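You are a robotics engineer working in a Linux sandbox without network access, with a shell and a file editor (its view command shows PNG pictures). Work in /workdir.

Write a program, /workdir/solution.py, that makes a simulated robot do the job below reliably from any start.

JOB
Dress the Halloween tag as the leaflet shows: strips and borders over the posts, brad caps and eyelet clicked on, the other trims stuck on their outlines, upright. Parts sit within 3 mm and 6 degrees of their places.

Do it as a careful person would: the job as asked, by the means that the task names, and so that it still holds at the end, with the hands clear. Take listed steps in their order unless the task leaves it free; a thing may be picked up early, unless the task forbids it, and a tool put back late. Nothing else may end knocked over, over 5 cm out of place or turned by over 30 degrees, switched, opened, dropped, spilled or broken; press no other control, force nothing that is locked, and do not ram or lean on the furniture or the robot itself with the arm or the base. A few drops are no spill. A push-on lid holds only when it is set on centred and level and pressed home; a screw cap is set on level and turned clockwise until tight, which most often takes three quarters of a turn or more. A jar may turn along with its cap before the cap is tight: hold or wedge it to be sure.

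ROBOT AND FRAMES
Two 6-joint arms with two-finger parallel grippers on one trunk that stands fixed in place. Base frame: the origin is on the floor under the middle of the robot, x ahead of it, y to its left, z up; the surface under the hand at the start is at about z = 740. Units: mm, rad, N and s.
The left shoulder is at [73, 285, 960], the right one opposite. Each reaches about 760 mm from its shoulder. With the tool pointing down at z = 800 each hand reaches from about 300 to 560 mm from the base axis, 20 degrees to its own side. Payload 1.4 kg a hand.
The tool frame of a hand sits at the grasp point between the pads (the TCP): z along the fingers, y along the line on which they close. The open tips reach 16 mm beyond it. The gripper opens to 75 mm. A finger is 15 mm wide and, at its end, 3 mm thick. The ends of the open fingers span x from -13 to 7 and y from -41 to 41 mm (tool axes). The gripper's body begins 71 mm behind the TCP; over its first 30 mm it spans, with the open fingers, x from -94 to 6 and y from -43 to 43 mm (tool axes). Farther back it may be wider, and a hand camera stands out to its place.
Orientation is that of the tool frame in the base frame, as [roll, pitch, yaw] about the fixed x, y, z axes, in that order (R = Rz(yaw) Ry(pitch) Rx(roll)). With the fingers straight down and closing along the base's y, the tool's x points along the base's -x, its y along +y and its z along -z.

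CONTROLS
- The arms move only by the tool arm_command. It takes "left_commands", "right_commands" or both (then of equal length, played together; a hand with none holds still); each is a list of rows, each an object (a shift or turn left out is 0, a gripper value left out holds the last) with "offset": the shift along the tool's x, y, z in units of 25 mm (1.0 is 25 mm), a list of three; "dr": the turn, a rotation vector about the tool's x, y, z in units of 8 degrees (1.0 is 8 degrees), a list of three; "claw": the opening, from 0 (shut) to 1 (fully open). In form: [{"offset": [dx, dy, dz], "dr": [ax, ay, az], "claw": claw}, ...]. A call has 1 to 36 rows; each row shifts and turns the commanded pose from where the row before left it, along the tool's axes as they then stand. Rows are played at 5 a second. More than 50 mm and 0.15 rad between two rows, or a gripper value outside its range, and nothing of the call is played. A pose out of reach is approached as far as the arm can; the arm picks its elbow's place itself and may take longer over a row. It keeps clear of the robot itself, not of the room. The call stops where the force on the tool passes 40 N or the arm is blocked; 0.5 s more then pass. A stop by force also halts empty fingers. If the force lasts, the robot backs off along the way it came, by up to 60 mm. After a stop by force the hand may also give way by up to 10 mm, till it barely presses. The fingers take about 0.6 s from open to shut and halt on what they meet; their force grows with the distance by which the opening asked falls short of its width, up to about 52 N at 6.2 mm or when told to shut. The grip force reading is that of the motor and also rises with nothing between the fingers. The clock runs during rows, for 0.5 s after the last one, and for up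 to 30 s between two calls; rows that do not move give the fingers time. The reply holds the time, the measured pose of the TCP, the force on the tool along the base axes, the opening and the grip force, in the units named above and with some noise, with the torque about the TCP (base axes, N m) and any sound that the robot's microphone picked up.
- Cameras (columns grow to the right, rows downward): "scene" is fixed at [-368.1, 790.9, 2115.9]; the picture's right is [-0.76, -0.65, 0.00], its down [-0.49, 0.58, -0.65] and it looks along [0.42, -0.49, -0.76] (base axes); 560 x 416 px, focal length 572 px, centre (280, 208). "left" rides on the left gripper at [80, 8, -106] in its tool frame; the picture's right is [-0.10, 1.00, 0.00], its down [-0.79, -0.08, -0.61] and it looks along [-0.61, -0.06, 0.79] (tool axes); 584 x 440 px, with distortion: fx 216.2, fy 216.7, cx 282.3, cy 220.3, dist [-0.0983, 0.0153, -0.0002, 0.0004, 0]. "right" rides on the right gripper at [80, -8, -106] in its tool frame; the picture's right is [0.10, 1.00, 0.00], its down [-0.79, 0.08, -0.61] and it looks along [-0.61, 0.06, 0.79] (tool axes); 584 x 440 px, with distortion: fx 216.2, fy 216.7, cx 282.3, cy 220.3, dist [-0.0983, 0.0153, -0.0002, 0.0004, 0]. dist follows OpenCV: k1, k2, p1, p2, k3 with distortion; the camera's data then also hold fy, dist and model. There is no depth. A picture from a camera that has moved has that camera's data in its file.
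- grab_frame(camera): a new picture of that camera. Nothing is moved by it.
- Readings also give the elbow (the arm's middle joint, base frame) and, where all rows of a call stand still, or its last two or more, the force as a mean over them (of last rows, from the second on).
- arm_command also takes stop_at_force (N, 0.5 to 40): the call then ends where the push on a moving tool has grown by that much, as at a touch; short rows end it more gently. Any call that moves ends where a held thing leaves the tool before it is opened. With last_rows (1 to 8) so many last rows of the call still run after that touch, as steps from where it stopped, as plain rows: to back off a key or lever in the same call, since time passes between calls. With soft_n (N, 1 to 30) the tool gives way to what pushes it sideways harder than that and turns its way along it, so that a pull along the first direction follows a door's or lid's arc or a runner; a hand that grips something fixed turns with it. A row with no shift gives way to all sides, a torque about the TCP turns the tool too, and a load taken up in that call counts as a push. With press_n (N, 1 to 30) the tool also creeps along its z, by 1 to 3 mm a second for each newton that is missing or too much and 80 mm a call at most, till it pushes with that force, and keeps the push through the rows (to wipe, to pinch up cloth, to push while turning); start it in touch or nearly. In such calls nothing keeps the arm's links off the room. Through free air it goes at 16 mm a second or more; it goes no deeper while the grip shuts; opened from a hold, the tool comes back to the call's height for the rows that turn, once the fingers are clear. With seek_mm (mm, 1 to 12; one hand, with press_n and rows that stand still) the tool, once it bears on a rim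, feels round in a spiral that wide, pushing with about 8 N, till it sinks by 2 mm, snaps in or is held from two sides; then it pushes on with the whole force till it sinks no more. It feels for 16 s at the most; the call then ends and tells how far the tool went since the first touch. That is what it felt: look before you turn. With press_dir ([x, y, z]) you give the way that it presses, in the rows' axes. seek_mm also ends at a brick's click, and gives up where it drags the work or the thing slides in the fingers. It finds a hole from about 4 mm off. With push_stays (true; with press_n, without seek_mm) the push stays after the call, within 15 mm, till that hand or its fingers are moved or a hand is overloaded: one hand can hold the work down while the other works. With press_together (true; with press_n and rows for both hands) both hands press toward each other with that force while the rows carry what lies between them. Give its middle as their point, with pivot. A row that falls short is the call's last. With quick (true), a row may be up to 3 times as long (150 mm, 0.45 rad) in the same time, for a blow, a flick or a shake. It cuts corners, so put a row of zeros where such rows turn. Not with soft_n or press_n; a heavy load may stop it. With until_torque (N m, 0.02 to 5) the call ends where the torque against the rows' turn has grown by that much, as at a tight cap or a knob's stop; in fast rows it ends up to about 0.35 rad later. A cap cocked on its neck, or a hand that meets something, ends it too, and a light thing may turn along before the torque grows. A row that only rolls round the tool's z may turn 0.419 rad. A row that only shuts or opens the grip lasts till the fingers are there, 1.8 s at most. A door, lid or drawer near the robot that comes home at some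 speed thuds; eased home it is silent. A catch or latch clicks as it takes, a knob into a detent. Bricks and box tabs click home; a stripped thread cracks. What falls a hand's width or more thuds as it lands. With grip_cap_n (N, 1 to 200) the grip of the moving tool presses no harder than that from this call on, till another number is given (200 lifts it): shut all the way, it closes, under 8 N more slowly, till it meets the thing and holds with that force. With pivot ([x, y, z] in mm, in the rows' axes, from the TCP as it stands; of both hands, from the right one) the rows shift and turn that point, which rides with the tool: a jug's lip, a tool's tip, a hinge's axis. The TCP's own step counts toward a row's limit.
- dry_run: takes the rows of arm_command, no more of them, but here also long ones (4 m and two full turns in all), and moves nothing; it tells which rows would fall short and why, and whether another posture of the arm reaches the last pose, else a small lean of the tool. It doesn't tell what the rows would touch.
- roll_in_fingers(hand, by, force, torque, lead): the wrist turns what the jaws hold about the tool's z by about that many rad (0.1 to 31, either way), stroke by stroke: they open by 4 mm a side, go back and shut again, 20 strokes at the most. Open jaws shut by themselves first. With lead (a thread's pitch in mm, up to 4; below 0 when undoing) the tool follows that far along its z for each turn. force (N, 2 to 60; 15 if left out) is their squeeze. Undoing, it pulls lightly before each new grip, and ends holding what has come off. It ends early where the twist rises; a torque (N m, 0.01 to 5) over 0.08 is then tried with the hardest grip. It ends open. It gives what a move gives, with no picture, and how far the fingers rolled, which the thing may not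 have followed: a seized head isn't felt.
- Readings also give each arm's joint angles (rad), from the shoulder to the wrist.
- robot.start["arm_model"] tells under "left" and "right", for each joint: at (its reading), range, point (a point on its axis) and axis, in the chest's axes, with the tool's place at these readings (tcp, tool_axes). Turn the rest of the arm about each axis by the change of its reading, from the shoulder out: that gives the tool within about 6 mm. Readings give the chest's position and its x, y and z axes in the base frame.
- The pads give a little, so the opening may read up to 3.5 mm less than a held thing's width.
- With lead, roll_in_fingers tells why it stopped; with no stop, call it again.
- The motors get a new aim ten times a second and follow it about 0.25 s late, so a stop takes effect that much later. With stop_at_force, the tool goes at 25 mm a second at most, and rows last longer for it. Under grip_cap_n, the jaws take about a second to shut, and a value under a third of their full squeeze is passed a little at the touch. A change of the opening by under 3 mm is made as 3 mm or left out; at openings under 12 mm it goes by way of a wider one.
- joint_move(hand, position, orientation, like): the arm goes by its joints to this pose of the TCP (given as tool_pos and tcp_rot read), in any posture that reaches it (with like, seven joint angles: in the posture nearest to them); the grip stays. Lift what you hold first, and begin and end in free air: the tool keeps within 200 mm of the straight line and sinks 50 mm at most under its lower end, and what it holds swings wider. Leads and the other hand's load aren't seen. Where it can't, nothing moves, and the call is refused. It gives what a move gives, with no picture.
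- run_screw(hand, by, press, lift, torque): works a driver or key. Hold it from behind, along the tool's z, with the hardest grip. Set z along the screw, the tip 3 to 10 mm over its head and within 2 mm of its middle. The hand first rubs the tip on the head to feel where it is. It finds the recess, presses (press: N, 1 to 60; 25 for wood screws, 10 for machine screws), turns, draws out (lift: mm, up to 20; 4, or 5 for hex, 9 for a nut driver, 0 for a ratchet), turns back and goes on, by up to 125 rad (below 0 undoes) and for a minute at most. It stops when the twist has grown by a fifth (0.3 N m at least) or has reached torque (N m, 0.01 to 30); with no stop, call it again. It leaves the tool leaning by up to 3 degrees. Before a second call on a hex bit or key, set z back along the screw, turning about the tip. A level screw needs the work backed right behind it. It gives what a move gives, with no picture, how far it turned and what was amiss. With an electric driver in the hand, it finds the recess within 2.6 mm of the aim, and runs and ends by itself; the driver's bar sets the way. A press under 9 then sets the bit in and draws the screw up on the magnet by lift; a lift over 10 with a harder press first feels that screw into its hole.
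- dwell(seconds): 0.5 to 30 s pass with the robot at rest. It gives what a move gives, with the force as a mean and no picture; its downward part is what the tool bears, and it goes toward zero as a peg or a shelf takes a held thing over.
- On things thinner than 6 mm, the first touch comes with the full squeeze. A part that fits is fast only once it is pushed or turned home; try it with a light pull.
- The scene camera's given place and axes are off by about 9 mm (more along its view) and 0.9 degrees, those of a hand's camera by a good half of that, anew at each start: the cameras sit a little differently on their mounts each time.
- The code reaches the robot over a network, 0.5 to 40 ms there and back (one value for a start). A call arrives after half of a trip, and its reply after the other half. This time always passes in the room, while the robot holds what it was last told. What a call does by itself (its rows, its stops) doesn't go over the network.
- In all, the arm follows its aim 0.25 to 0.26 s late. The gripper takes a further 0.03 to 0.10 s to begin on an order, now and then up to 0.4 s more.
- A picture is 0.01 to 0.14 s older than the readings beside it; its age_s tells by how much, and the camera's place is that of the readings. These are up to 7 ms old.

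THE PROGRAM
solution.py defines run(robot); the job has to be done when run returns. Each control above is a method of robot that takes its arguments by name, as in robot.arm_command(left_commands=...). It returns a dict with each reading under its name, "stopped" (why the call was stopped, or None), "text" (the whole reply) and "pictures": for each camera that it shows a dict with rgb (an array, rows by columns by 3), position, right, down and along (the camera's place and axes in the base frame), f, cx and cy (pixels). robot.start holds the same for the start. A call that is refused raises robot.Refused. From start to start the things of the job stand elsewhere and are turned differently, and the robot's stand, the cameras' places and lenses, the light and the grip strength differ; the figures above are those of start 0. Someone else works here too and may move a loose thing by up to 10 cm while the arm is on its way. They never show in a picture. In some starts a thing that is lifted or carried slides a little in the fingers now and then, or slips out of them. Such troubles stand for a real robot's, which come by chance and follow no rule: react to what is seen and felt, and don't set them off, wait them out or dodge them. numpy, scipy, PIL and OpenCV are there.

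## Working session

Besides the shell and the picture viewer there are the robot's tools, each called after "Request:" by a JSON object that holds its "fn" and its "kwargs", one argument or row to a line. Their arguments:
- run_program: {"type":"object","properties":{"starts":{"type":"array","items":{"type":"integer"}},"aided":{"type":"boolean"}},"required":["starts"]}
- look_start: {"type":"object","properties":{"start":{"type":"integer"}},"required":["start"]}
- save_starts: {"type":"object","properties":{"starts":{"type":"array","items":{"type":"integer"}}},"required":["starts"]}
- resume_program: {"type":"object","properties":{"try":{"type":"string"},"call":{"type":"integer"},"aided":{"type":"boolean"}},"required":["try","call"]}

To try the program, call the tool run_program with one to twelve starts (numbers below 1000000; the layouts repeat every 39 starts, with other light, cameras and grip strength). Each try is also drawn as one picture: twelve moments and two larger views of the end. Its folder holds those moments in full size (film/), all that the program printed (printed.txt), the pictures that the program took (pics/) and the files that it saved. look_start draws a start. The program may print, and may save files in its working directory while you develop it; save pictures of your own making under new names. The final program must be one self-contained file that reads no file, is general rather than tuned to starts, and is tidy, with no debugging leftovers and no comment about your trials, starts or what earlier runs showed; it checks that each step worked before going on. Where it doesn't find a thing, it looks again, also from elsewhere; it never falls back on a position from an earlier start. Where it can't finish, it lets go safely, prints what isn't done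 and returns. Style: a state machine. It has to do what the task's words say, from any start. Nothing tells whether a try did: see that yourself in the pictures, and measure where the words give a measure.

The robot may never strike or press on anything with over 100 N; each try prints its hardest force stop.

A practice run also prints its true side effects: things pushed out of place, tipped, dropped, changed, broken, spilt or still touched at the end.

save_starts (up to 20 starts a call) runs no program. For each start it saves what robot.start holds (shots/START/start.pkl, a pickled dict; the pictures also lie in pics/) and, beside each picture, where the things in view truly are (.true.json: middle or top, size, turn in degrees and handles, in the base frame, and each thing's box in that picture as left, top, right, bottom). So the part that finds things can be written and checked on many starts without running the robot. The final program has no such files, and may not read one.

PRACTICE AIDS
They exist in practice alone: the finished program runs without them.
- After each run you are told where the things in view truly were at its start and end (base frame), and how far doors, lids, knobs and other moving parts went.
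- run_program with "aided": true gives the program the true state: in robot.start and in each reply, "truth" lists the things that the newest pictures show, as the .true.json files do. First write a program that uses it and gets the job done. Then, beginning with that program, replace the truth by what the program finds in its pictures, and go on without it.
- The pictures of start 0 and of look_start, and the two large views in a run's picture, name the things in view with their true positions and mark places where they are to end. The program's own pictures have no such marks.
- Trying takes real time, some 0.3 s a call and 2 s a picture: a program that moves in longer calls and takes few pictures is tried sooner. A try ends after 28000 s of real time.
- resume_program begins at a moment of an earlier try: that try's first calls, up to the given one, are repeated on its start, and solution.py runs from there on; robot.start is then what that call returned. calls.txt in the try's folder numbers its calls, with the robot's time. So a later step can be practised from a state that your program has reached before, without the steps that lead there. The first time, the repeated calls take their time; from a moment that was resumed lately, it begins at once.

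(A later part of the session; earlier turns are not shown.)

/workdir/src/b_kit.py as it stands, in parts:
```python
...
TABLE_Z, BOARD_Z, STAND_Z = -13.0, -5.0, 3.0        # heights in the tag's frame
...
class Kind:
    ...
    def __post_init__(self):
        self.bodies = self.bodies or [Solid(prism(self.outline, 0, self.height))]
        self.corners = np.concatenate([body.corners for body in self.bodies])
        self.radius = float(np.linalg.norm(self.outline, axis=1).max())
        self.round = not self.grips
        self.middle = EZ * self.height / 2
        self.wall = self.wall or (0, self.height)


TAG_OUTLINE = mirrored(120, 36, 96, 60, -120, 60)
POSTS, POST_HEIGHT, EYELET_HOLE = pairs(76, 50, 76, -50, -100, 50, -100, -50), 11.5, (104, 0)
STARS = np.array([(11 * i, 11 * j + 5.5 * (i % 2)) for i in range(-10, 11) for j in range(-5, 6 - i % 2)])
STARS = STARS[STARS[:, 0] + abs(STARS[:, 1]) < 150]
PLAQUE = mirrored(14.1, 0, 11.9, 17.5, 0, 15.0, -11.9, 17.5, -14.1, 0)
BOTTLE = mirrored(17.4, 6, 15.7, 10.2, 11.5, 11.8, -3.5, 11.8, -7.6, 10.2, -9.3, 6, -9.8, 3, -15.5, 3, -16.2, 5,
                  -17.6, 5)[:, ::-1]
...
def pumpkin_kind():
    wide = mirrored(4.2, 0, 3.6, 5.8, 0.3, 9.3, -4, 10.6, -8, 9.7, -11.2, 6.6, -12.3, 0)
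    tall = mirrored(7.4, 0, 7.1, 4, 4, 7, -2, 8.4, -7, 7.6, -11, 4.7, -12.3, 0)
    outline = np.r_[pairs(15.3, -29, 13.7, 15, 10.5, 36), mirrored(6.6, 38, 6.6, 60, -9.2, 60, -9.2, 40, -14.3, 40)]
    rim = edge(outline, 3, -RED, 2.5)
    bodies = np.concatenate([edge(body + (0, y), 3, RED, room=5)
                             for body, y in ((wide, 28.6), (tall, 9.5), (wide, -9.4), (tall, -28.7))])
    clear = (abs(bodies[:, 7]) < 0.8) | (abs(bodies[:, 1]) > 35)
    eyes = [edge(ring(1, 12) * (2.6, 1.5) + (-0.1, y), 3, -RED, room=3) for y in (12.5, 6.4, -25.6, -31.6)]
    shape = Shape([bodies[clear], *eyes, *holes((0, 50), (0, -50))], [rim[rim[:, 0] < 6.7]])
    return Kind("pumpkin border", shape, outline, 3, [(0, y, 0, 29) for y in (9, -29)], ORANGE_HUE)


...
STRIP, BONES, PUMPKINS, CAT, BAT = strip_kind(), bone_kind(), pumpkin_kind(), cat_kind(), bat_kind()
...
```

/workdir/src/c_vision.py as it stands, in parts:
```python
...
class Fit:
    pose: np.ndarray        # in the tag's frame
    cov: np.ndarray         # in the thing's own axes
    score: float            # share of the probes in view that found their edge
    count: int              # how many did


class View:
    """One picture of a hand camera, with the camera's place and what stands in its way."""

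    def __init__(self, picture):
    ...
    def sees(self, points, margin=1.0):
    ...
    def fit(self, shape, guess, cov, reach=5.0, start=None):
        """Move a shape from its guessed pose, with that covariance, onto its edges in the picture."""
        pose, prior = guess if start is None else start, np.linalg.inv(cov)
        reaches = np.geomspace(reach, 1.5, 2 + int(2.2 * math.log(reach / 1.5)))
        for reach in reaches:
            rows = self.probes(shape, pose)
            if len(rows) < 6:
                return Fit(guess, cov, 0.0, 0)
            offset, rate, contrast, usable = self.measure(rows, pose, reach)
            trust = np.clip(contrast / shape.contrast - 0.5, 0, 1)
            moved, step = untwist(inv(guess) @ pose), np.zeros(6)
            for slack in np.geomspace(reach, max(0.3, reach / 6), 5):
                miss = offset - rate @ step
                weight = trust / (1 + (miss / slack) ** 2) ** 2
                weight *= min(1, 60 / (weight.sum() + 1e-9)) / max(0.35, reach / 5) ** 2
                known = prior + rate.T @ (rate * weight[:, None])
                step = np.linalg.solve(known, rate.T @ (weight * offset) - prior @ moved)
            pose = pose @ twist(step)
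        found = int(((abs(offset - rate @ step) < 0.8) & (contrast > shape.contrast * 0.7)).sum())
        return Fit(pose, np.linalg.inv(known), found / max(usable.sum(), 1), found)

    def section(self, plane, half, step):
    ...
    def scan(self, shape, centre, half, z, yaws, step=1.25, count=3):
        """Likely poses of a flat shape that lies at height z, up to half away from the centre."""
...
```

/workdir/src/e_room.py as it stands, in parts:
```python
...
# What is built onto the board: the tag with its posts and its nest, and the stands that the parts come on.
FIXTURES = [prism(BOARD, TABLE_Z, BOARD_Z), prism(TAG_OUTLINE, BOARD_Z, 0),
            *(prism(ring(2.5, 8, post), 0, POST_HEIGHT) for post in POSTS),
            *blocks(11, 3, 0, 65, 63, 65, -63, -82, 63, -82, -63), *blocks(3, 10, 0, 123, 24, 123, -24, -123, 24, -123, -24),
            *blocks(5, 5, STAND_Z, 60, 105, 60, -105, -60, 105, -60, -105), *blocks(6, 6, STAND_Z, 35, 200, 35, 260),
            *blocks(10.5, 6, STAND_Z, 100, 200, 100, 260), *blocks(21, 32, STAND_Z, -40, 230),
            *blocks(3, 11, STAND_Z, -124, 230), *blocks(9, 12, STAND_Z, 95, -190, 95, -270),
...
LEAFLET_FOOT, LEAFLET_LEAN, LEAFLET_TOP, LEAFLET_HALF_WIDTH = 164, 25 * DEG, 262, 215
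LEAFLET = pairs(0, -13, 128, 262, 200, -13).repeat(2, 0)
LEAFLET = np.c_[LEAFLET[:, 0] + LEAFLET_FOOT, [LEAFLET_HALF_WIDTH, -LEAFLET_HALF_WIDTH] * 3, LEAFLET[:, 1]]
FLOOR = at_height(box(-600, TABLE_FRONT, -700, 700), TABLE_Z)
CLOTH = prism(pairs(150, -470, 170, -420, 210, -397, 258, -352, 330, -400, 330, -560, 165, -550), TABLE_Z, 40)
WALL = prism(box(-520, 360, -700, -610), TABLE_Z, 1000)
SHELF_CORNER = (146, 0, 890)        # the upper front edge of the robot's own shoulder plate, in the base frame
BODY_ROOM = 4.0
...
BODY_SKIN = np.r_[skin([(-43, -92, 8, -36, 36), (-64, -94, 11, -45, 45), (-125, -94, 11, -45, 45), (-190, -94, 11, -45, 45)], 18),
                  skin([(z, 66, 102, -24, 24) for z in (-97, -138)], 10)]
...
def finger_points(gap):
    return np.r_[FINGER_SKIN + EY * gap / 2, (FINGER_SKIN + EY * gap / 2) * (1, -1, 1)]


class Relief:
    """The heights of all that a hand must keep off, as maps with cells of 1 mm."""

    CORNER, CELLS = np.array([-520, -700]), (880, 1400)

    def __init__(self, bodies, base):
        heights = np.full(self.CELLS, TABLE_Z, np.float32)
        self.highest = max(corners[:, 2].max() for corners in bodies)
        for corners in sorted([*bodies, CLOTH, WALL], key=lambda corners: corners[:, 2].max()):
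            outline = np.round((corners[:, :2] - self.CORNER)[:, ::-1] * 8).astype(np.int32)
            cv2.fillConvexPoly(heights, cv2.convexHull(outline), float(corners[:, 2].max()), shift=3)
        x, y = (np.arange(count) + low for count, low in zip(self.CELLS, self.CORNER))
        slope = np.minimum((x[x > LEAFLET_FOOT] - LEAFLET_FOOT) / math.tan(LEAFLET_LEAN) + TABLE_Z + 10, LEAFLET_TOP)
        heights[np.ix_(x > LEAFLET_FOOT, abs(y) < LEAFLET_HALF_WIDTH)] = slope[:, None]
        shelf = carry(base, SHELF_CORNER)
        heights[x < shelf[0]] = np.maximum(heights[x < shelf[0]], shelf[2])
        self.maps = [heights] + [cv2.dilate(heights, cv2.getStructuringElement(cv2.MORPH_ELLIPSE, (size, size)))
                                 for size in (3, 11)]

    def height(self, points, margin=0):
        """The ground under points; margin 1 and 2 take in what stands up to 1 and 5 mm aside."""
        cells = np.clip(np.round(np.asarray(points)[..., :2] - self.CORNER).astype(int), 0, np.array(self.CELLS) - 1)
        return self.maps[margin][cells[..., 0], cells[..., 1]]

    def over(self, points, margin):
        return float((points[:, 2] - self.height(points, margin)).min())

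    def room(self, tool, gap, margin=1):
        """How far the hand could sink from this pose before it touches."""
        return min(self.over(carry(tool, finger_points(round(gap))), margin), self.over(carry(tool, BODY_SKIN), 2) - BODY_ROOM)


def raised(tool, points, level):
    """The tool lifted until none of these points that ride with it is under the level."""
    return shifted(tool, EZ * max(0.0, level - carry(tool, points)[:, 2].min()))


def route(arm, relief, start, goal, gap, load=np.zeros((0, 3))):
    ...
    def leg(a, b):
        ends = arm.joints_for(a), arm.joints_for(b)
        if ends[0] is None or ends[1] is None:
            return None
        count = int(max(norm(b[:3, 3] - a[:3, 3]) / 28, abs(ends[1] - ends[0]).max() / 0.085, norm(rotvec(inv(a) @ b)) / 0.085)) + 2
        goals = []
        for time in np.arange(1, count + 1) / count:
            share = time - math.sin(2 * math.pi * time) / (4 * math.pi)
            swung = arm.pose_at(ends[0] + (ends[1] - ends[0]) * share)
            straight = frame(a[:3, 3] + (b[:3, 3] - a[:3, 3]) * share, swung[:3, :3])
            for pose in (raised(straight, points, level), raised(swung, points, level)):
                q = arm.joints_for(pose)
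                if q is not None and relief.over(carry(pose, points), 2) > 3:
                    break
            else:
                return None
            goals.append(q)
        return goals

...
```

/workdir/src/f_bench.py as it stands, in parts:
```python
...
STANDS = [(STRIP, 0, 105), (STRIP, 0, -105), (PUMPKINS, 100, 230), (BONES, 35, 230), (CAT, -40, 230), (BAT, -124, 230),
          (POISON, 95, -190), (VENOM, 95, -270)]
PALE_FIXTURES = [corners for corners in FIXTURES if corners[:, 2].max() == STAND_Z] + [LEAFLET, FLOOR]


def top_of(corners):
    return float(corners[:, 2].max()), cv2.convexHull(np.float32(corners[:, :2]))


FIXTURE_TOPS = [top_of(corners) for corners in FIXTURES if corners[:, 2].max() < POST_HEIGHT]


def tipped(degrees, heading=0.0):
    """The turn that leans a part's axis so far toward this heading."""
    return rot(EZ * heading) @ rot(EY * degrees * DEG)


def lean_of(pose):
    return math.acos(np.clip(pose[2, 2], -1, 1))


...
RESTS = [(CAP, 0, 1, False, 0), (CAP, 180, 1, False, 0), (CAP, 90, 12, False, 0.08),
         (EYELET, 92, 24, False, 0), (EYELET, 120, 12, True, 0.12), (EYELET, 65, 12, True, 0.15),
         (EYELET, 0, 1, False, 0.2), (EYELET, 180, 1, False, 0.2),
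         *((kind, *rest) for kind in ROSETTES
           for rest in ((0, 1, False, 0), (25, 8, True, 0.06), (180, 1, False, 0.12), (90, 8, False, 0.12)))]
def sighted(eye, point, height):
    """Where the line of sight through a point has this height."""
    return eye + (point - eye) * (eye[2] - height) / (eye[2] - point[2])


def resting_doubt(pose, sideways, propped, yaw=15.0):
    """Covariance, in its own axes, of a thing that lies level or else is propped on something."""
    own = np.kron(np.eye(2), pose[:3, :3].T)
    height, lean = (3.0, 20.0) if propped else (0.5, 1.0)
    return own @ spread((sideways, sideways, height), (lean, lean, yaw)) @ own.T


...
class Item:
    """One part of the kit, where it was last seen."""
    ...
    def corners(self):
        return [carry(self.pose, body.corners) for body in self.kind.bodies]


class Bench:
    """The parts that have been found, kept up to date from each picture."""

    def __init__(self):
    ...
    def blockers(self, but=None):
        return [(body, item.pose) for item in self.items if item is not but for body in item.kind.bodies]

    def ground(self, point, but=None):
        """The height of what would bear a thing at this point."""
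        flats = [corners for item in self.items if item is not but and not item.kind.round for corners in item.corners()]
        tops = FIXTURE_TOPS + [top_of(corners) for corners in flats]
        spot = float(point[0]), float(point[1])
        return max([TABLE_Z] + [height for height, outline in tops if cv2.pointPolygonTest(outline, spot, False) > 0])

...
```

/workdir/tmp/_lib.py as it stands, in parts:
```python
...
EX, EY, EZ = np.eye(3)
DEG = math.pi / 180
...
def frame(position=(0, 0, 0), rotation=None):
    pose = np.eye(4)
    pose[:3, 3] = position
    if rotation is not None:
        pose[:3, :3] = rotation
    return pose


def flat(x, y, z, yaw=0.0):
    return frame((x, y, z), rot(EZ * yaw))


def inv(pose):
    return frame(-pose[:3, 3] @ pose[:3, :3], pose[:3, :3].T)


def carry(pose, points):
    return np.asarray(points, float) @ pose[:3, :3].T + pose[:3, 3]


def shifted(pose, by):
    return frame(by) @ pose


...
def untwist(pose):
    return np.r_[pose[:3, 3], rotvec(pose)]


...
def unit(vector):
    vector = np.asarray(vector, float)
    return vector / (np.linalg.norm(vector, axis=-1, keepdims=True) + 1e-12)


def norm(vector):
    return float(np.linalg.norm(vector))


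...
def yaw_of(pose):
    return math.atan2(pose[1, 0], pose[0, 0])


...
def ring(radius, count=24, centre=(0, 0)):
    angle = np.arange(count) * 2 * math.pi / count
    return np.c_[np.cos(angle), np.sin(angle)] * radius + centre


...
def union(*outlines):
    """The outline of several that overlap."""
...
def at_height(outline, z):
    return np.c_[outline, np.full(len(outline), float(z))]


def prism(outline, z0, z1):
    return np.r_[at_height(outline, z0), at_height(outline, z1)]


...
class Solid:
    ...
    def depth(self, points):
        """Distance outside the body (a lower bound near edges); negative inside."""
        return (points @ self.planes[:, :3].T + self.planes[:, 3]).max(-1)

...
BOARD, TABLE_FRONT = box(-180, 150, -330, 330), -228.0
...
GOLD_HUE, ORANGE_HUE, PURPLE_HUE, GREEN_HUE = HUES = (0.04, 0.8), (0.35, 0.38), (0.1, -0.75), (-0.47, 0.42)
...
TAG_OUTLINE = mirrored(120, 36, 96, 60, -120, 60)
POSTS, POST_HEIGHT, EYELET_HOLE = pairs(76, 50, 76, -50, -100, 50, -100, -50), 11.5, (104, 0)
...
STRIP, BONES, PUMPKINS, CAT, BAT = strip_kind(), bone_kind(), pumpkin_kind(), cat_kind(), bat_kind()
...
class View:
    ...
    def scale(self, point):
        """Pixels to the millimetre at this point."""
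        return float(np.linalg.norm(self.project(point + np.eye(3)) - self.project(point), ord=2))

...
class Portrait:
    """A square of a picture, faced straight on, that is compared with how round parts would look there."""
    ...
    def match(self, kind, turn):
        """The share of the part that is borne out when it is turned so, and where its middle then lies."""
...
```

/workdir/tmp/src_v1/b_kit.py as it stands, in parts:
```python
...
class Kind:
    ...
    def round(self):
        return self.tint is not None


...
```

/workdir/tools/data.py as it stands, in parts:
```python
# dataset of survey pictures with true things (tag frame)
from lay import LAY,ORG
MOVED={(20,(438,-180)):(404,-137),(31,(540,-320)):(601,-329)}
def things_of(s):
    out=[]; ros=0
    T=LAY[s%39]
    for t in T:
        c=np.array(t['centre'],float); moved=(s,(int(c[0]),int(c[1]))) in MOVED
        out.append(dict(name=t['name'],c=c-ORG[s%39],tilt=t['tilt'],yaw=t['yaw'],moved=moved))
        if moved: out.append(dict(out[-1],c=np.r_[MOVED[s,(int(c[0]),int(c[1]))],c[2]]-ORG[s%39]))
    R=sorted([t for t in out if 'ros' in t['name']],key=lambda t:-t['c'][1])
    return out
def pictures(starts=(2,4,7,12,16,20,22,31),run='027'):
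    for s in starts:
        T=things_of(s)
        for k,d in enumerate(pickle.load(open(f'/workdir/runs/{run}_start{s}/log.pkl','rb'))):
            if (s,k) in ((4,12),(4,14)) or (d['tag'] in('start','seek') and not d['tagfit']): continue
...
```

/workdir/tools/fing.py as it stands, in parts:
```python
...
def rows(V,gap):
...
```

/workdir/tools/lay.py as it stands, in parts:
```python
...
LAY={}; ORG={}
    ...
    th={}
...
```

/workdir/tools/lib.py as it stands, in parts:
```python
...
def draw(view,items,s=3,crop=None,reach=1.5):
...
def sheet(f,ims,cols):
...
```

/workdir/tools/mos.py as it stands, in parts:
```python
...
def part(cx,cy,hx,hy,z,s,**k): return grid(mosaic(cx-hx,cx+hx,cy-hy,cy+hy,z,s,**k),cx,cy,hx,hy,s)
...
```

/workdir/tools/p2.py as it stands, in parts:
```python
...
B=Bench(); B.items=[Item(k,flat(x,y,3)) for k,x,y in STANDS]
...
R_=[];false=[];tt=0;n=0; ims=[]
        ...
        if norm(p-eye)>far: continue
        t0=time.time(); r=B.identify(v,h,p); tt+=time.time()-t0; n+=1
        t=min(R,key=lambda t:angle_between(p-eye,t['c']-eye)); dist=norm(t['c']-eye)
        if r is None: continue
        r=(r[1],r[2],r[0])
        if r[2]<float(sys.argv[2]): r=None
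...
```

```bash
cd /workdir && python3 - <<'E'
p='src/e_room.py'; s=open(p).read()
a=s.index("class Relief:"); b=s.index("def raised(")
s=s[:a]+'''class Relief:
    """The heights of all that a hand must keep off, as maps with cells of 1 mm."""

    CORNER, CELLS = np.array([-520, -700]), (880, 1400)

    def __init__(self, bodies, base=None):
        heights = np.full(self.CELLS, TABLE_Z, np.float32)
        self.highest = max(corners[:, 2].max() for corners in bodies)
        for corners in sorted([*bodies, CLOTH, WALL], key=lambda corners: corners[:, 2].max()):
            outline = np.round((corners[:, :2] - self.CORNER)[:, ::-1] * 8).astype(np.int32)
            cv2.fillConvexPoly(heights, cv2.convexHull(outline), float(corners[:, 2].max()), shift=3)
        x, y = (np.arange(count) + low for count, low in zip(self.CELLS, self.CORNER))
        slope = np.minimum((x[x > LEAFLET_FOOT] - LEAFLET_FOOT) / math.tan(LEAFLET_LEAN) + TABLE_Z + 10, LEAFLET_TOP)
        heights[np.ix_(x > LEAFLET_FOOT, abs(y) < LEAFLET_HALF_WIDTH)] = slope[:, None]
        if base is not None:
            shelf = carry(base, SHELF_CORNER)
            heights[x < shelf[0]] = np.maximum(heights[x < shelf[0]], shelf[2])
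        self.maps = {0: heights}

    def height(self, points, margin=0):
        """The ground under points, taking in what stands up to the margin aside."""
        if margin not in self.maps:
            self.maps[margin] = cv2.dilate(self.maps[0], cv2.getStructuringElement(cv2.MORPH_ELLIPSE, (2 * margin + 1,) * 2))
        cells = np.clip(np.round(np.asarray(points)[..., :2] - self.CORNER).astype(int), 0, np.array(self.CELLS) - 1)
        return self.maps[margin][cells[..., 0], cells[..., 1]]

    def over(self, points, margin=0):
        return (points[..., 2] - self.height(points, margin)).min(-1)

    def room(self, tool, gap, margin=1):
        """How far the hand could sink from this pose before it touches."""
        return min(self.over(carry(tool, finger_points(round(gap))), margin), self.over(carry(tool, BODY_SKIN), 5) - BODY_ROOM)


'''+s[b:]
s=s.replace("relief.over(carry(pose, points), 2) > 3","relief.over(carry(pose, points), 5) > 3")
open(p,'w').write(s)

p='src/b_kit.py'; s=open(p).read()
s=s.replace("""        self.wall = self.wall or (0, self.height)
""","""        self.wall = self.wall or (0, self.height)

    @functools.cached_property
    def filling(self):
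        \"\"\"Points all through the part.\"\"\"
        axes = [np.arange(low, high, 2.0) for low, high in zip(self.corners.min(0), self.corners.max(0))]
        grid = np.stack(np.meshgrid(*axes), -1).reshape(-1, 3)
        return np.concatenate([self.corners, *(grid[body.depth(grid) < 0.01] for body in self.bodies)])
""")
open(p,'w').write(s)

p='src/f_bench.py'; s=open(p).read()
a=s.index("    def ground(self, point"); 
s=s[:a]+'''    def ground(self, but=None):
        """The heights of what may bear a loose part."""
        flats = [corners for item in self.items if item is not but and not item.kind.round for corners in item.corners()]
        return Relief([corners for corners in FIXTURES if corners[:, 2].max() < POST_HEIGHT] + flats)

    def identify(self, view, ground, hue, point):
        """The round part that best explains a patch of this hue, or None."""
        eye, guesses, results = view.pose[:3, 3], [], []
        pale = PALE_FIXTURES + [corners for item in self.items if not item.kind.round for corners in item.corners()]
        for level in levels_along(ground, eye, point, 7):
            portrait = Portrait(view, sighted(eye, point, level + 7), hue, pale)
            for kind, lean, count, propped, handicap in RESTS:
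                if kind.hue == hue and portrait.share_seen > 0.85:
                    turns = [tipped(lean, 2 * math.pi * k / count) for k in range(count)]
                    share, middle, turn = max(((*portrait.match(kind, turn), turn) for turn in turns), key=first)
                    middle = sighted(eye, middle, level + ((kind.middle - kind.corners) @ turn[2]).max())
                    guesses.append((share - handicap, kind, frame(middle - turn @ kind.middle, turn), propped))
        for merit, kind, guess, propped in guesses:
            if merit > max(0.4, max(map(first, guesses)) - 0.15):
                reach = np.clip(2 * view.scale(guess[:3, 3]), 2.5, 8)
                fit = view.fit(kind.shape, guess, resting_doubt(guess, 2.0, propped), reach)
                if fit.score > 0.3 and merit + 0.5 * fit.score > 0.85:
                    pose = settled(ground, eye, kind, fit.pose) if propped else fit.pose
                    results.append((merit + 0.5 * fit.score, Item(kind, pose, norm(pose[:3, 3] - eye))))
        return max(results, key=first)[1] if results else None
'''
s=s.replace('''def top_of(corners):
    return float(corners[:, 2].max()), cv2.convexHull(np.float32(corners[:, :2]))


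FIXTURE_TOPS = [top_of(corners) for corners in FIXTURES if corners[:, 2].max() < POST_HEIGHT]


''','')
s=s.replace('''def resting_doubt(''','''def levels_along(ground, eye, point, above):
    """The levels on which a thing may lie whose middle, so far above them, is on this line of sight."""
    def near(level):
        return set(np.round(ground.height(sighted(eye, point, level + above)[:2] + ring(3, 4))).tolist())

    met = {level for level in set.union(*map(near, (TABLE_Z, BOARD_Z, STAND_Z))) if level < 15}
    return [level for level in met if level in near(level)] or sorted(met)[:1]


def settled(ground, eye, kind, pose):
    """A propped part, slid along the line of sight to where it just touches the ground."""
    steps = np.arange(-12.0, 12.5)
    shifts = steps[:, None] * unit(pose[:3, 3] - eye)
    gaps = ground.over(carry(pose, kind.filling) + shifts[:, None])
    return shifted(pose, shifts[np.argmin(abs(gaps) + 0.15 * abs(steps))])


def resting_doubt(''')
open(p,'w').write(s)
p='tools/p2.py'; s=open(p).read()
s=s.replace("r=B.identify(v,h,p)","r=B.identify(v,G,h,p)").replace("R_=[];","G=B.ground(); R_=[];").replace("r=(r[1],r[2],r[0])","r=(r.kind,Fit(r.pose,0,1,1),1)")
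s+="""
print(' '.join('%d.%d:%s%d>%d d%d e%.0f'%(r[5],r[6],r[7].split()[-1][:3],r[8],r[10],r[0],r[3]) for r in R_ if r[1] and r[8] not in (0,92,180) and r[0]<230))
print('big',' '.join('%d.%d:%s%d>%d d%d e%.0f'%(r[5],r[6],r[7].split()[-1][:3],r[8],r[10],r[0],r[3]) for r in R_ if r[1] and r[8] in (0,92,180) and r[3]>3.5 and r[0]<260))
"""
open(p,'w').write(s)
E
python3 tools/p2.py 300 0.85
```

```text
ms 62.14595174455976 715
false 0 []
cap 0 170 48 found 48 right 47 err med 0.8 max 2.4 score med 1.00 min 1.00
cap 170 230 72 found 72 right 68 err med 0.5 max 8.4 score med 1.00 min 1.00
cap 230 300 77 found 77 right 72 err med 0.7 max 13.1 score med 1.00 min 1.00
cap 300 450 2 found 2 right 2 err med 1.0 max 1.6 score med 1.00 min 1.00
ros 0 170 41 found 41 right 41 err med 0.7 max 3.0 score med 1.00 min 1.00
ros 170 230 81 found 81 right 81 err med 0.7 max 9.0 score med 1.00 min 1.00
ros 230 300 81 found 81 right 80 err med 0.8 max 10.6 score med 1.00 min 1.00
eye 0 170 11 found 11 right 11 err med 1.4 max 1.9 score med 1.00 min 1.00
eye 170 230 18 found 18 right 17 err med 1.2 max 2.3 score med 1.00 min 1.00
eye 230 300 15 found 15 right 14 err med 1.2 max 2.6 score med 1.00 min 1.00
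eye 300 450 1 found 1 right 1 err med 1.0 max 1.0 score med 1.00 min 1.00
2.21:cap180>bra0 20.16:eye120>eye92 22.3:cap35>bra0 22.10:cap35>bra89 22.12:cap35>bra0 31.9:cap180>bra0
7.3:ros22>20 d219 e4 7.8:ros22>19 d203 e1 7.9:ros22>21 d189 e1 7.11:ros22>21 d125 e2 7.12:ros22>19 d213 e1 7.13:ros22>22 d161 e3 7.14:ros22>19 d197 e1 7.15:ros22>20 d152 e3 16.9:ros21>19 d192 e2 16.10:ros21>27 d165 e1 16.11:ros21>23 d158 e1 16.12:ros21>20 d192 e1 16.13:ros21>21 d168 e1 20.5:ros35>34 d213 e1 20.6:eye120>124 d192 e2 20.10:ros35>32 d226 e1 20.12:ros35>33 d209 e1 20.13:ros35>36 d156 e1 20.14:ros35>32 d211 e1 20.16:eye120>92 d227 e16 20.16:ros35>35 d163 e2 20.17:eye120>115 d161 e1 22.3:cap35>0 d205 e3 22.10:cap35>89 d179 e2 22.12:cap35>0 d168 e5
big 2.8:ros0>1 d194 e9 12.8:cap0>0 d184 e8 20.8:cap0>70 d245 e6 31.7:cap0>0 d256 e9
```

```bash
cd /workdir && cat >> src/f_bench.py <<'E'

    def notice(self, view):
        """Take in the round parts that a picture shows anew or from nearer, and forget those that are gone."""
        eye, ground = view.pose[:3, 3], self.ground()
        known = {hue: [corners for item in self.items if item.kind.hue == hue and (item.placed or not item.kind.round)
                       for corners in item.corners()] + [LEAFLET, FLOOR] + POST_BODIES * (hue == GOLD_HUE) for hue in HUES}
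        patches = view.patches(known)
        for item in [item for item in self.items if item.kind.round and not item.placed]:
            distance = norm(item.middle - eye)
            if distance < min(SIGHT, 1.2 * item.distance) and self.in_view(view, item):
                if not any(hue == item.kind.hue and item.off_sight(eye, point) < 12 for hue, point in patches):
                    self.items.remove(item)
        for hue, point in patches:
            same = [item for item in self.items if item.kind.round and item.kind.hue == hue and item.off_sight(eye, point) < 12]
            old = min(same, key=lambda item: item.off_sight(eye, point), default=None)
            if old is None and norm(point - eye) < FAR_SIGHT or old and norm(old.middle - eye) < 0.85 * old.distance:
                view.blockers = view.blockers[:5] + self.blockers(but=old)
                new = self.identify(view, ground, hue, point)
                if new:
                    self.enter(new, old)

    def enter(self, new, old=None):
        """Note a sighting; it stands for any loose part that was thought to be in that spot."""
        twins = [item for item in self.items if item.kind.round and norm(item.middle - new.middle) < 11]
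        old = old or next(iter(twins), None)
        if old is None:
            self.items.append(new)
        elif not old.placed:
            old.kind, old.pose, old.distance = new.kind, new.pose, new.distance
            self.items = [item for item in self.items if item is old or item.placed or item not in twins]

    def in_view(self, view, item):
        view.blockers = view.blockers[:5] + self.blockers(but=item)
        return view.sees(item.middle + at_height(ring(8, 6), 3), 2.0).all()

    def fit(self, view, item, cov, slack, guess=None):
        """Fit a part that is within the slack of where it is thought to be."""
        guess = item.pose if guess is None else guess
        view.blockers = view.blockers[:5] + self.blockers(but=item)
        return view.fit(item.kind.shape, guess, cov, np.clip(slack * view.scale(guess[:3, 3]), 2.5, 9))

    def seek(self, view, item, half):
        """Look for a flat part that lies anyhow, up to half away from where it is thought to be."""
        kind, eye, ground, results = item.kind, view.pose[:3, 3], self.ground(but=item), []
        view.blockers = view.blockers[:5] + self.blockers(but=item)
        whole = math.pi if kind is STRIP else 2 * math.pi
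        yaws = np.arange(-whole / 2, whole / 2, min(3.0 / kind.radius, 0.15))
        for found in view.scan(kind.shape, item.pose[:3, 3], half, -1.0, yaws):
            for level, propped in ((STAND_Z, False), (0, False), (BOARD_Z, False), (TABLE_Z, False), (-1, True)):
                top = sighted(eye, found[:3, 3] + EZ * kind.height, level + kind.height)
                guess = flat(*top[:2], level, yaw_of(found))
                fit = self.fit(view, item, resting_doubt(guess, 3.0, propped, 4.0), 4.0, guess)
                pose = settled(ground, eye, kind, fit.pose) if propped else fit.pose
                if fit.sure and abs(ground.over(carry(pose, kind.filling))) < 2.5:
                    results.append((fit.count * fit.score * (0.8 if propped else 1.0), pose))
        return max(results, key=first)[1] if results else None
E
python3 - <<'E'
p='/workdir/src/f_bench.py'; s=open(p).read()
s=s.replace("PALE_FIXTURES =","SIGHT, FAR_SIGHT = 240.0, 330.0     # how far a round part cannot be missed, and can still be told\nPALE_FIXTURES =")
s=s.replace('''        return [carry(self.pose, body.corners) for body in self.kind.bodies]
''','''        return [carry(self.pose, body.corners) for body in self.kind.bodies]

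    def off_sight(self, eye, point):
        """How far it lies beside the line of sight through a point."""
        return norm(np.cross(self.middle - eye, unit(point - eye)))
''')
open(p,'w').write(s)
p='/workdir/src/e_room.py'; s=open(p).read()
s=s.replace('''FIXTURES = [prism(BOARD, TABLE_Z, BOARD_Z), prism(TAG_OUTLINE, BOARD_Z, 0),
            *(prism(ring(2.5, 8, post), 0, POST_HEIGHT) for post in POSTS),
''','''POST_BODIES = [prism(ring(2.5, 8, post), 0, POST_HEIGHT) for post in POSTS]
FIXTURES = [prism(BOARD, TABLE_Z, BOARD_Z), prism(TAG_OUTLINE, BOARD_Z, 0), *POST_BODIES,
''')
open(p,'w').write(s)
p='/workdir/src/c_vision.py'; s=open(p).read()
s=s.replace('''    count: int              # how many did
''','''    count: int              # how many did

    @property
    def sure(self):
        return self.score > 0.45 and self.count >= 15
''')
open(p,'w').write(s)
E
cat > tools/f1.py <<'E'
exec(open('/workdir/tools/lib.py').read()); exec(open('/workdir/tools/data.py').read())
rng=np.random.default_rng(0)
res={}
for s,k,d,v,T in pictures():
    B=Bench(); B.items=[Item(kd,flat(x,y,3)) for kd,x,y in STANDS]; eye=v.pose[:3,3]
    for it in B.items:
        dist=norm(it.middle-eye)
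        if dist>300 or not B.in_view(v,it): continue
        f=B.fit(v,it,resting_doubt(it.pose,4,False,3),4)
        g=flat(*(it.pose[:2,3]+unit(rng.normal(size=2))*rng.uniform(12,60)),3); w=B.fit(v,it,resting_doubt(g,4,False,3),4,g)
        res.setdefault(it.kind.name,[]).append((dist,f.score,f.count,norm(f.pose[:2,3]-it.pose[:2,3]),w.score,w.count,norm(w.pose[:2,3]-it.pose[:2,3]),s,k))
for n,r in res.items():
    r=np.array(r)
    for lo,hi in((0,200),(200,300)):
        m=r[(r[:,0]>lo)&(r[:,0]<=hi)]
        if len(m):
            w=m[m[:,6]>4]; w=w[np.argsort(-w[:,4])[:3]]
            print('%-15s %d n=%3d true score %s count %s err %.1f | wrong %s'%(n,hi,len(m),np.percentile(m[:,1],[0,10,50]),np.percentile(m[:,2],[0,10,50]),np.percentile(m[:,3],90),' '.join('%.2f/%d/%d'%(x[4],x[5],x[6]) for x in w)))
E
python3 tools/f1.py
```

```text
strip           200 n= 28 true score [0.71 0.8  0.87] count [75.  81.  93.5] err 0.8 | wrong 0.93/68/46 0.65/47/50 0.55/86/23
strip           300 n= 84 true score [0.64 0.75 0.9 ] count [ 71.  82. 111.] err 1.1 | wrong 0.76/97/13 0.75/89/32 0.69/101/15
poison label    200 n=  3 true score [1. 1. 1.] count [79. 79. 79.] err 0.9 | wrong 0.30/24/21 0.23/18/31 0.00/0/51
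poison label    300 n= 34 true score [0.96 0.97 0.99] count [59.  69.2 78. ] err 1.1 | wrong 0.76/41/15 0.57/45/15 0.52/11/59
venom label     200 n=  8 true score [0.96 0.98 0.99] count [54.  68.  74.5] err 1.2 | wrong 0.26/16/50 0.21/16/57 0.17/13/29
venom label     300 n= 23 true score [0.96 0.97 0.99] count [53.  72.2 74. ] err 1.0 | wrong 0.39/29/15 0.34/11/24 0.28/21/14
cat picture     200 n=  8 true score [0.79 0.79 0.84] count [162.  162.7 174. ] err 0.6 | wrong 0.12/25/26 0.11/15/41 0.11/19/50
cat picture     300 n= 26 true score [0.63 0.65 0.73] count [ 65.   86.5 131.5] err 1.8 | wrong 0.31/22/54 0.30/32/16 0.28/58/25
bat             200 n= 16 true score [0.65 0.72 0.81] count [47.  52.  58.5] err 1.2 | wrong 0.16/11/16 0.11/8/13 0.00/0/54
bat             300 n= 12 true score [0.61 0.7  0.79] count [44.  50.1 57. ] err 1.4 | wrong 0.48/24/17 0.15/11/12 0.14/10/17
pumpkin border  300 n=  8 true score [0.28 0.29 0.32] count [47. 47. 54.] err 9.3 | wrong 0.35/56/12 0.22/43/13 0.20/37/16
bone border     300 n= 23 true score [0.35 0.68 0.77] count [ 58.   89.2 173. ] err 1.9 | wrong 0.46/106/26 0.42/32/56 0.40/48/18
```

```bash
cd /workdir && cat > tools/f2.py <<'E'
exec(open('/workdir/tools/lib.py').read()); exec(open('/workdir/tools/data.py').read())
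ims=[]
for s,k,d,v,T in pictures():
    B=Bench(); B.items=[Item(kd,flat(x,y,3)) for kd,x,y in STANDS]; eye=v.pose[:3,3]
    for it in B.items[2:3]:
        dist=norm(it.middle-eye)
        if dist>300 or not B.in_view(v,it): continue
        f=B.fit(v,it,resting_doubt(it.pose,4,False,3),4); print(s,k,d['tag'],d['tagfit'],dist,f.score,untwist(inv(it.pose)@f.pose))
        ims.append(draw(v,[(it.kind.shape,it.pose)],4,(130,80)))
sheet('/workdir/tmp/a.png',ims[:4],2)
E
python3 tools/f2.py
```

```text
2 18 cal (np.float64(0.6437994722955145), 244) 270.5908404258571 0.3072289156626506 [-6.24  4.91 -0.16  0.    0.    0.  ]
4 18 cal (np.float64(0.8253012048192772), 274) 274.47833287922265 0.6842105263157895 [-0.1  -0.3  -0.02  0.   -0.02  0.  ]
7 18 cal (np.float64(0.657608695652174), 242) 261.3674002369138 0.31645569620253167 [-7.32  5.78 -0.03 -0.    0.    0.  ]
12 17 cal (np.float64(0.7138964577656676), 262) 264.017161101056 0.30128205128205127 [-7.2   5.76 -0.16  0.    0.    0.01]
16 19 cal (np.float64(0.8151260504201681), 291) 268.40507419180204 0.27647058823529413 [-4.93  3.76 -0.02  0.01 -0.01 -0.05]
20 20 cal (np.float64(0.8457583547557841), 329) 264.26368854340797 0.4 [-7.35  3.36  0.02 -0.01  0.03 -0.  ]
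22 18 cal (np.float64(0.7716763005780347), 267) 263.77961041591556 0.3202247191011236 [-6.73  0.4   0.12 -0.01  0.   -0.01]
31 18 cal (np.float64(0.8155080213903744), 305) 272.2065311699869 0.35365853658536583 [-6.27  4.56 -0.08  0.    0.    0.  ]
```

View /workdir/tmp/a.png

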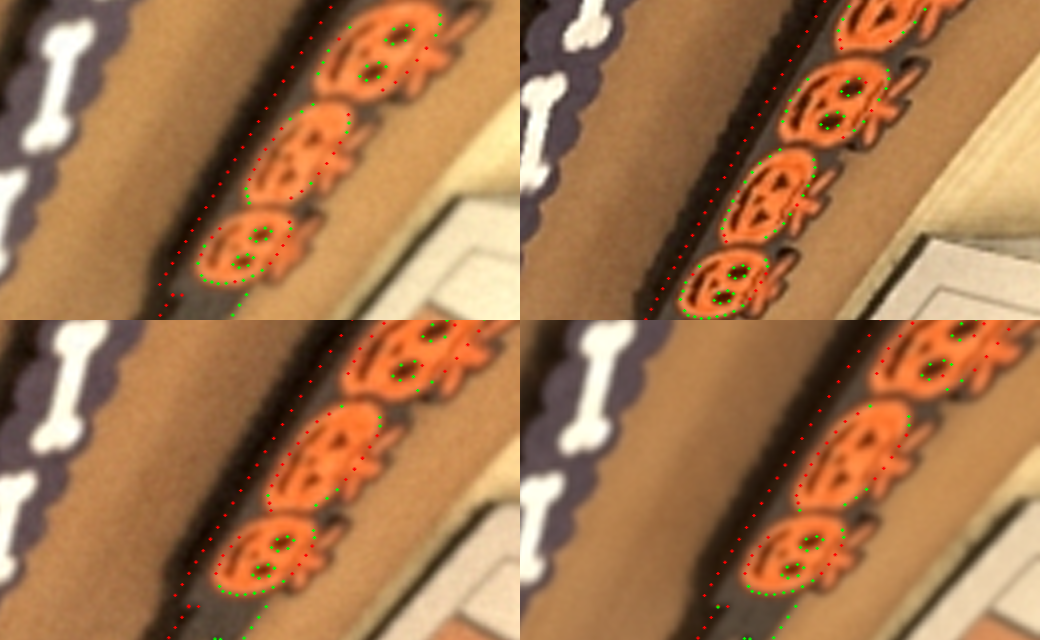

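```bash
cd /workdir && python3 - <<'E'
p='/workdir/src/b_kit.py'; s=open(p).read()
s=s.replace("[rim[rim[:, 0] < 6.7]])","[rim[abs(rim[:, 1]) > 41]])")
open(p,'w').write(s)
p='/workdir/src/c_vision.py'; s=open(p).read()
s=s.replace('''    count: int              # how many did

    @property
    def sure(self):
        return self.score > 0.45 and self.count >= 15
''','''    count: int              # how many did
    weakest: float = 0.0    # that share among those that face along x, or along y

    @property
    def sure(self):
        return self.score > 0.45 and self.weakest > 0.35 and self.count >= 15
''')
s=s.replace('''        found = int(((abs(offset - rate @ step) < 0.8) & (contrast > shape.contrast * 0.7)).sum())
        return Fit(pose, np.linalg.inv(known), found / max(usable.sum(), 1), found)
''','''        found = (abs(offset - rate @ step) < 0.8) & (contrast > shape.contrast * 0.7)
        facing = rows[:, 6:8] ** 2
        return Fit(pose, np.linalg.inv(known), found.sum() / max(usable.sum(), 1), int(found.sum()),
                   (found @ facing / (usable @ facing + 1)).min())
''')
open(p,'w').write(s)
p='/workdir/src/f_bench.py'; s=open(p).read()
s=s.replace('''    def seek(self, view, item, half):''','''    def find(self, view, item):
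        """The pose of a flat part that lies about where it is thought to be, or None."""
        view.blockers = view.blockers[:5] + self.blockers(but=item)
        propped = lean_of(item.pose) > 2.5 * DEG
        yaws = yaw_of(item.pose) + np.arange(-4, 5) * 1.3 * DEG
        guesses = [item.pose] + view.scan(item.kind.shape, item.pose[:3, 3], 12, item.pose[2, 3], yaws, count=1)
        fits = [self.fit(view, item, resting_doubt(guess, 2.0, propped, 2.0), 2.0, guess) for guess in guesses]
        return max(((fit.count, fit.pose) for fit in fits if fit.sure), key=first, default=(0, None))[1]

    def seek(self, view, item, half):''')
open(p,'w').write(s)
E
cat > tools/f1.py <<'E'
exec(open('/workdir/tools/lib.py').read()); exec(open('/workdir/tools/data.py').read())
rng=np.random.default_rng(0)
res={}; tt=[0,0,0]
for s,k,d,v,T in pictures():
    B=Bench(); B.items=[Item(kd,flat(x,y,3)) for kd,x,y in STANDS]; eye=v.pose[:3,3]
    for it in B.items:
        dist=norm(it.middle-eye); true=it.pose
        if dist>280 or not B.in_view(v,it): continue
        if it.kind not in (PUMPKINS,BONES) and rng.random()<.6: continue
        it.pose=shifted(true,np.r_[rng.normal(size=2)*3,0]); t0=time.time(); a=B.find(v,it)
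        it.pose=flat(*(true[:2,3]+unit(rng.normal(size=2))*rng.uniform(25,80)),3); w=B.find(v,it); t1=time.time(); sk=B.seek(v,it,110); t2=time.time(); it.pose=true; tt=np.add(tt,(1,t1-t0,t2-t1))
        e=lambda p:-1 if p is None else norm(p[:3,3]-true[:3,3])
        res.setdefault(it.kind.name,[]).append((dist,e(a),e(w),e(sk),s,k))
print(tt[1:]/tt[0])
for n,r in res.items():
    r=np.array(r); f=lambda c:'none %d ok %d bad %s'%((c<0).sum(),((c>=0)&(c<3)).sum(),c[c>=3].round())
    print('%-15s n=%d near: %s | off: %s | seek: %s'%(n,len(r),f(r[:,1]),f(r[:,2]),f(r[:,3])))
    print('    ',[(int(x[4]),int(x[5]),int(x[0]),round(x[3])) for x in r if not 0<=x[3]<3][:12])
E
python3 tools/f1.py
```

```text
[0.04 0.24]
poison label    n=16 near: none 0 ok 16 bad [] | off: none 16 ok 0 bad [] | seek: none 0 ok 16 bad []
     []
strip           n=40 near: none 0 ok 40 bad [] | off: none 40 ok 0 bad [] | seek: none 0 ok 39 bad [5.]
     [(22, 8, 272, 5)]
venom label     n=16 near: none 0 ok 16 bad [] | off: none 16 ok 0 bad [] | seek: none 0 ok 16 bad []
     []
bat             n=11 near: none 0 ok 11 bad [] | off: none 11 ok 0 bad [] | seek: none 0 ok 11 bad []
     []
pumpkin border  n=8 near: none 0 ok 8 bad [] | off: none 7 ok 0 bad [39.] | seek: none 0 ok 8 bad []
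     []
bone border     n=10 near: none 0 ok 10 bad [] | off: none 9 ok 0 bad [54.] | seek: none 0 ok 10 bad []
     []
cat picture     n=12 near: none 0 ok 12 bad [] | off: none 11 ok 1 bad [] | seek: none 0 ok 12 bad []
     []
```

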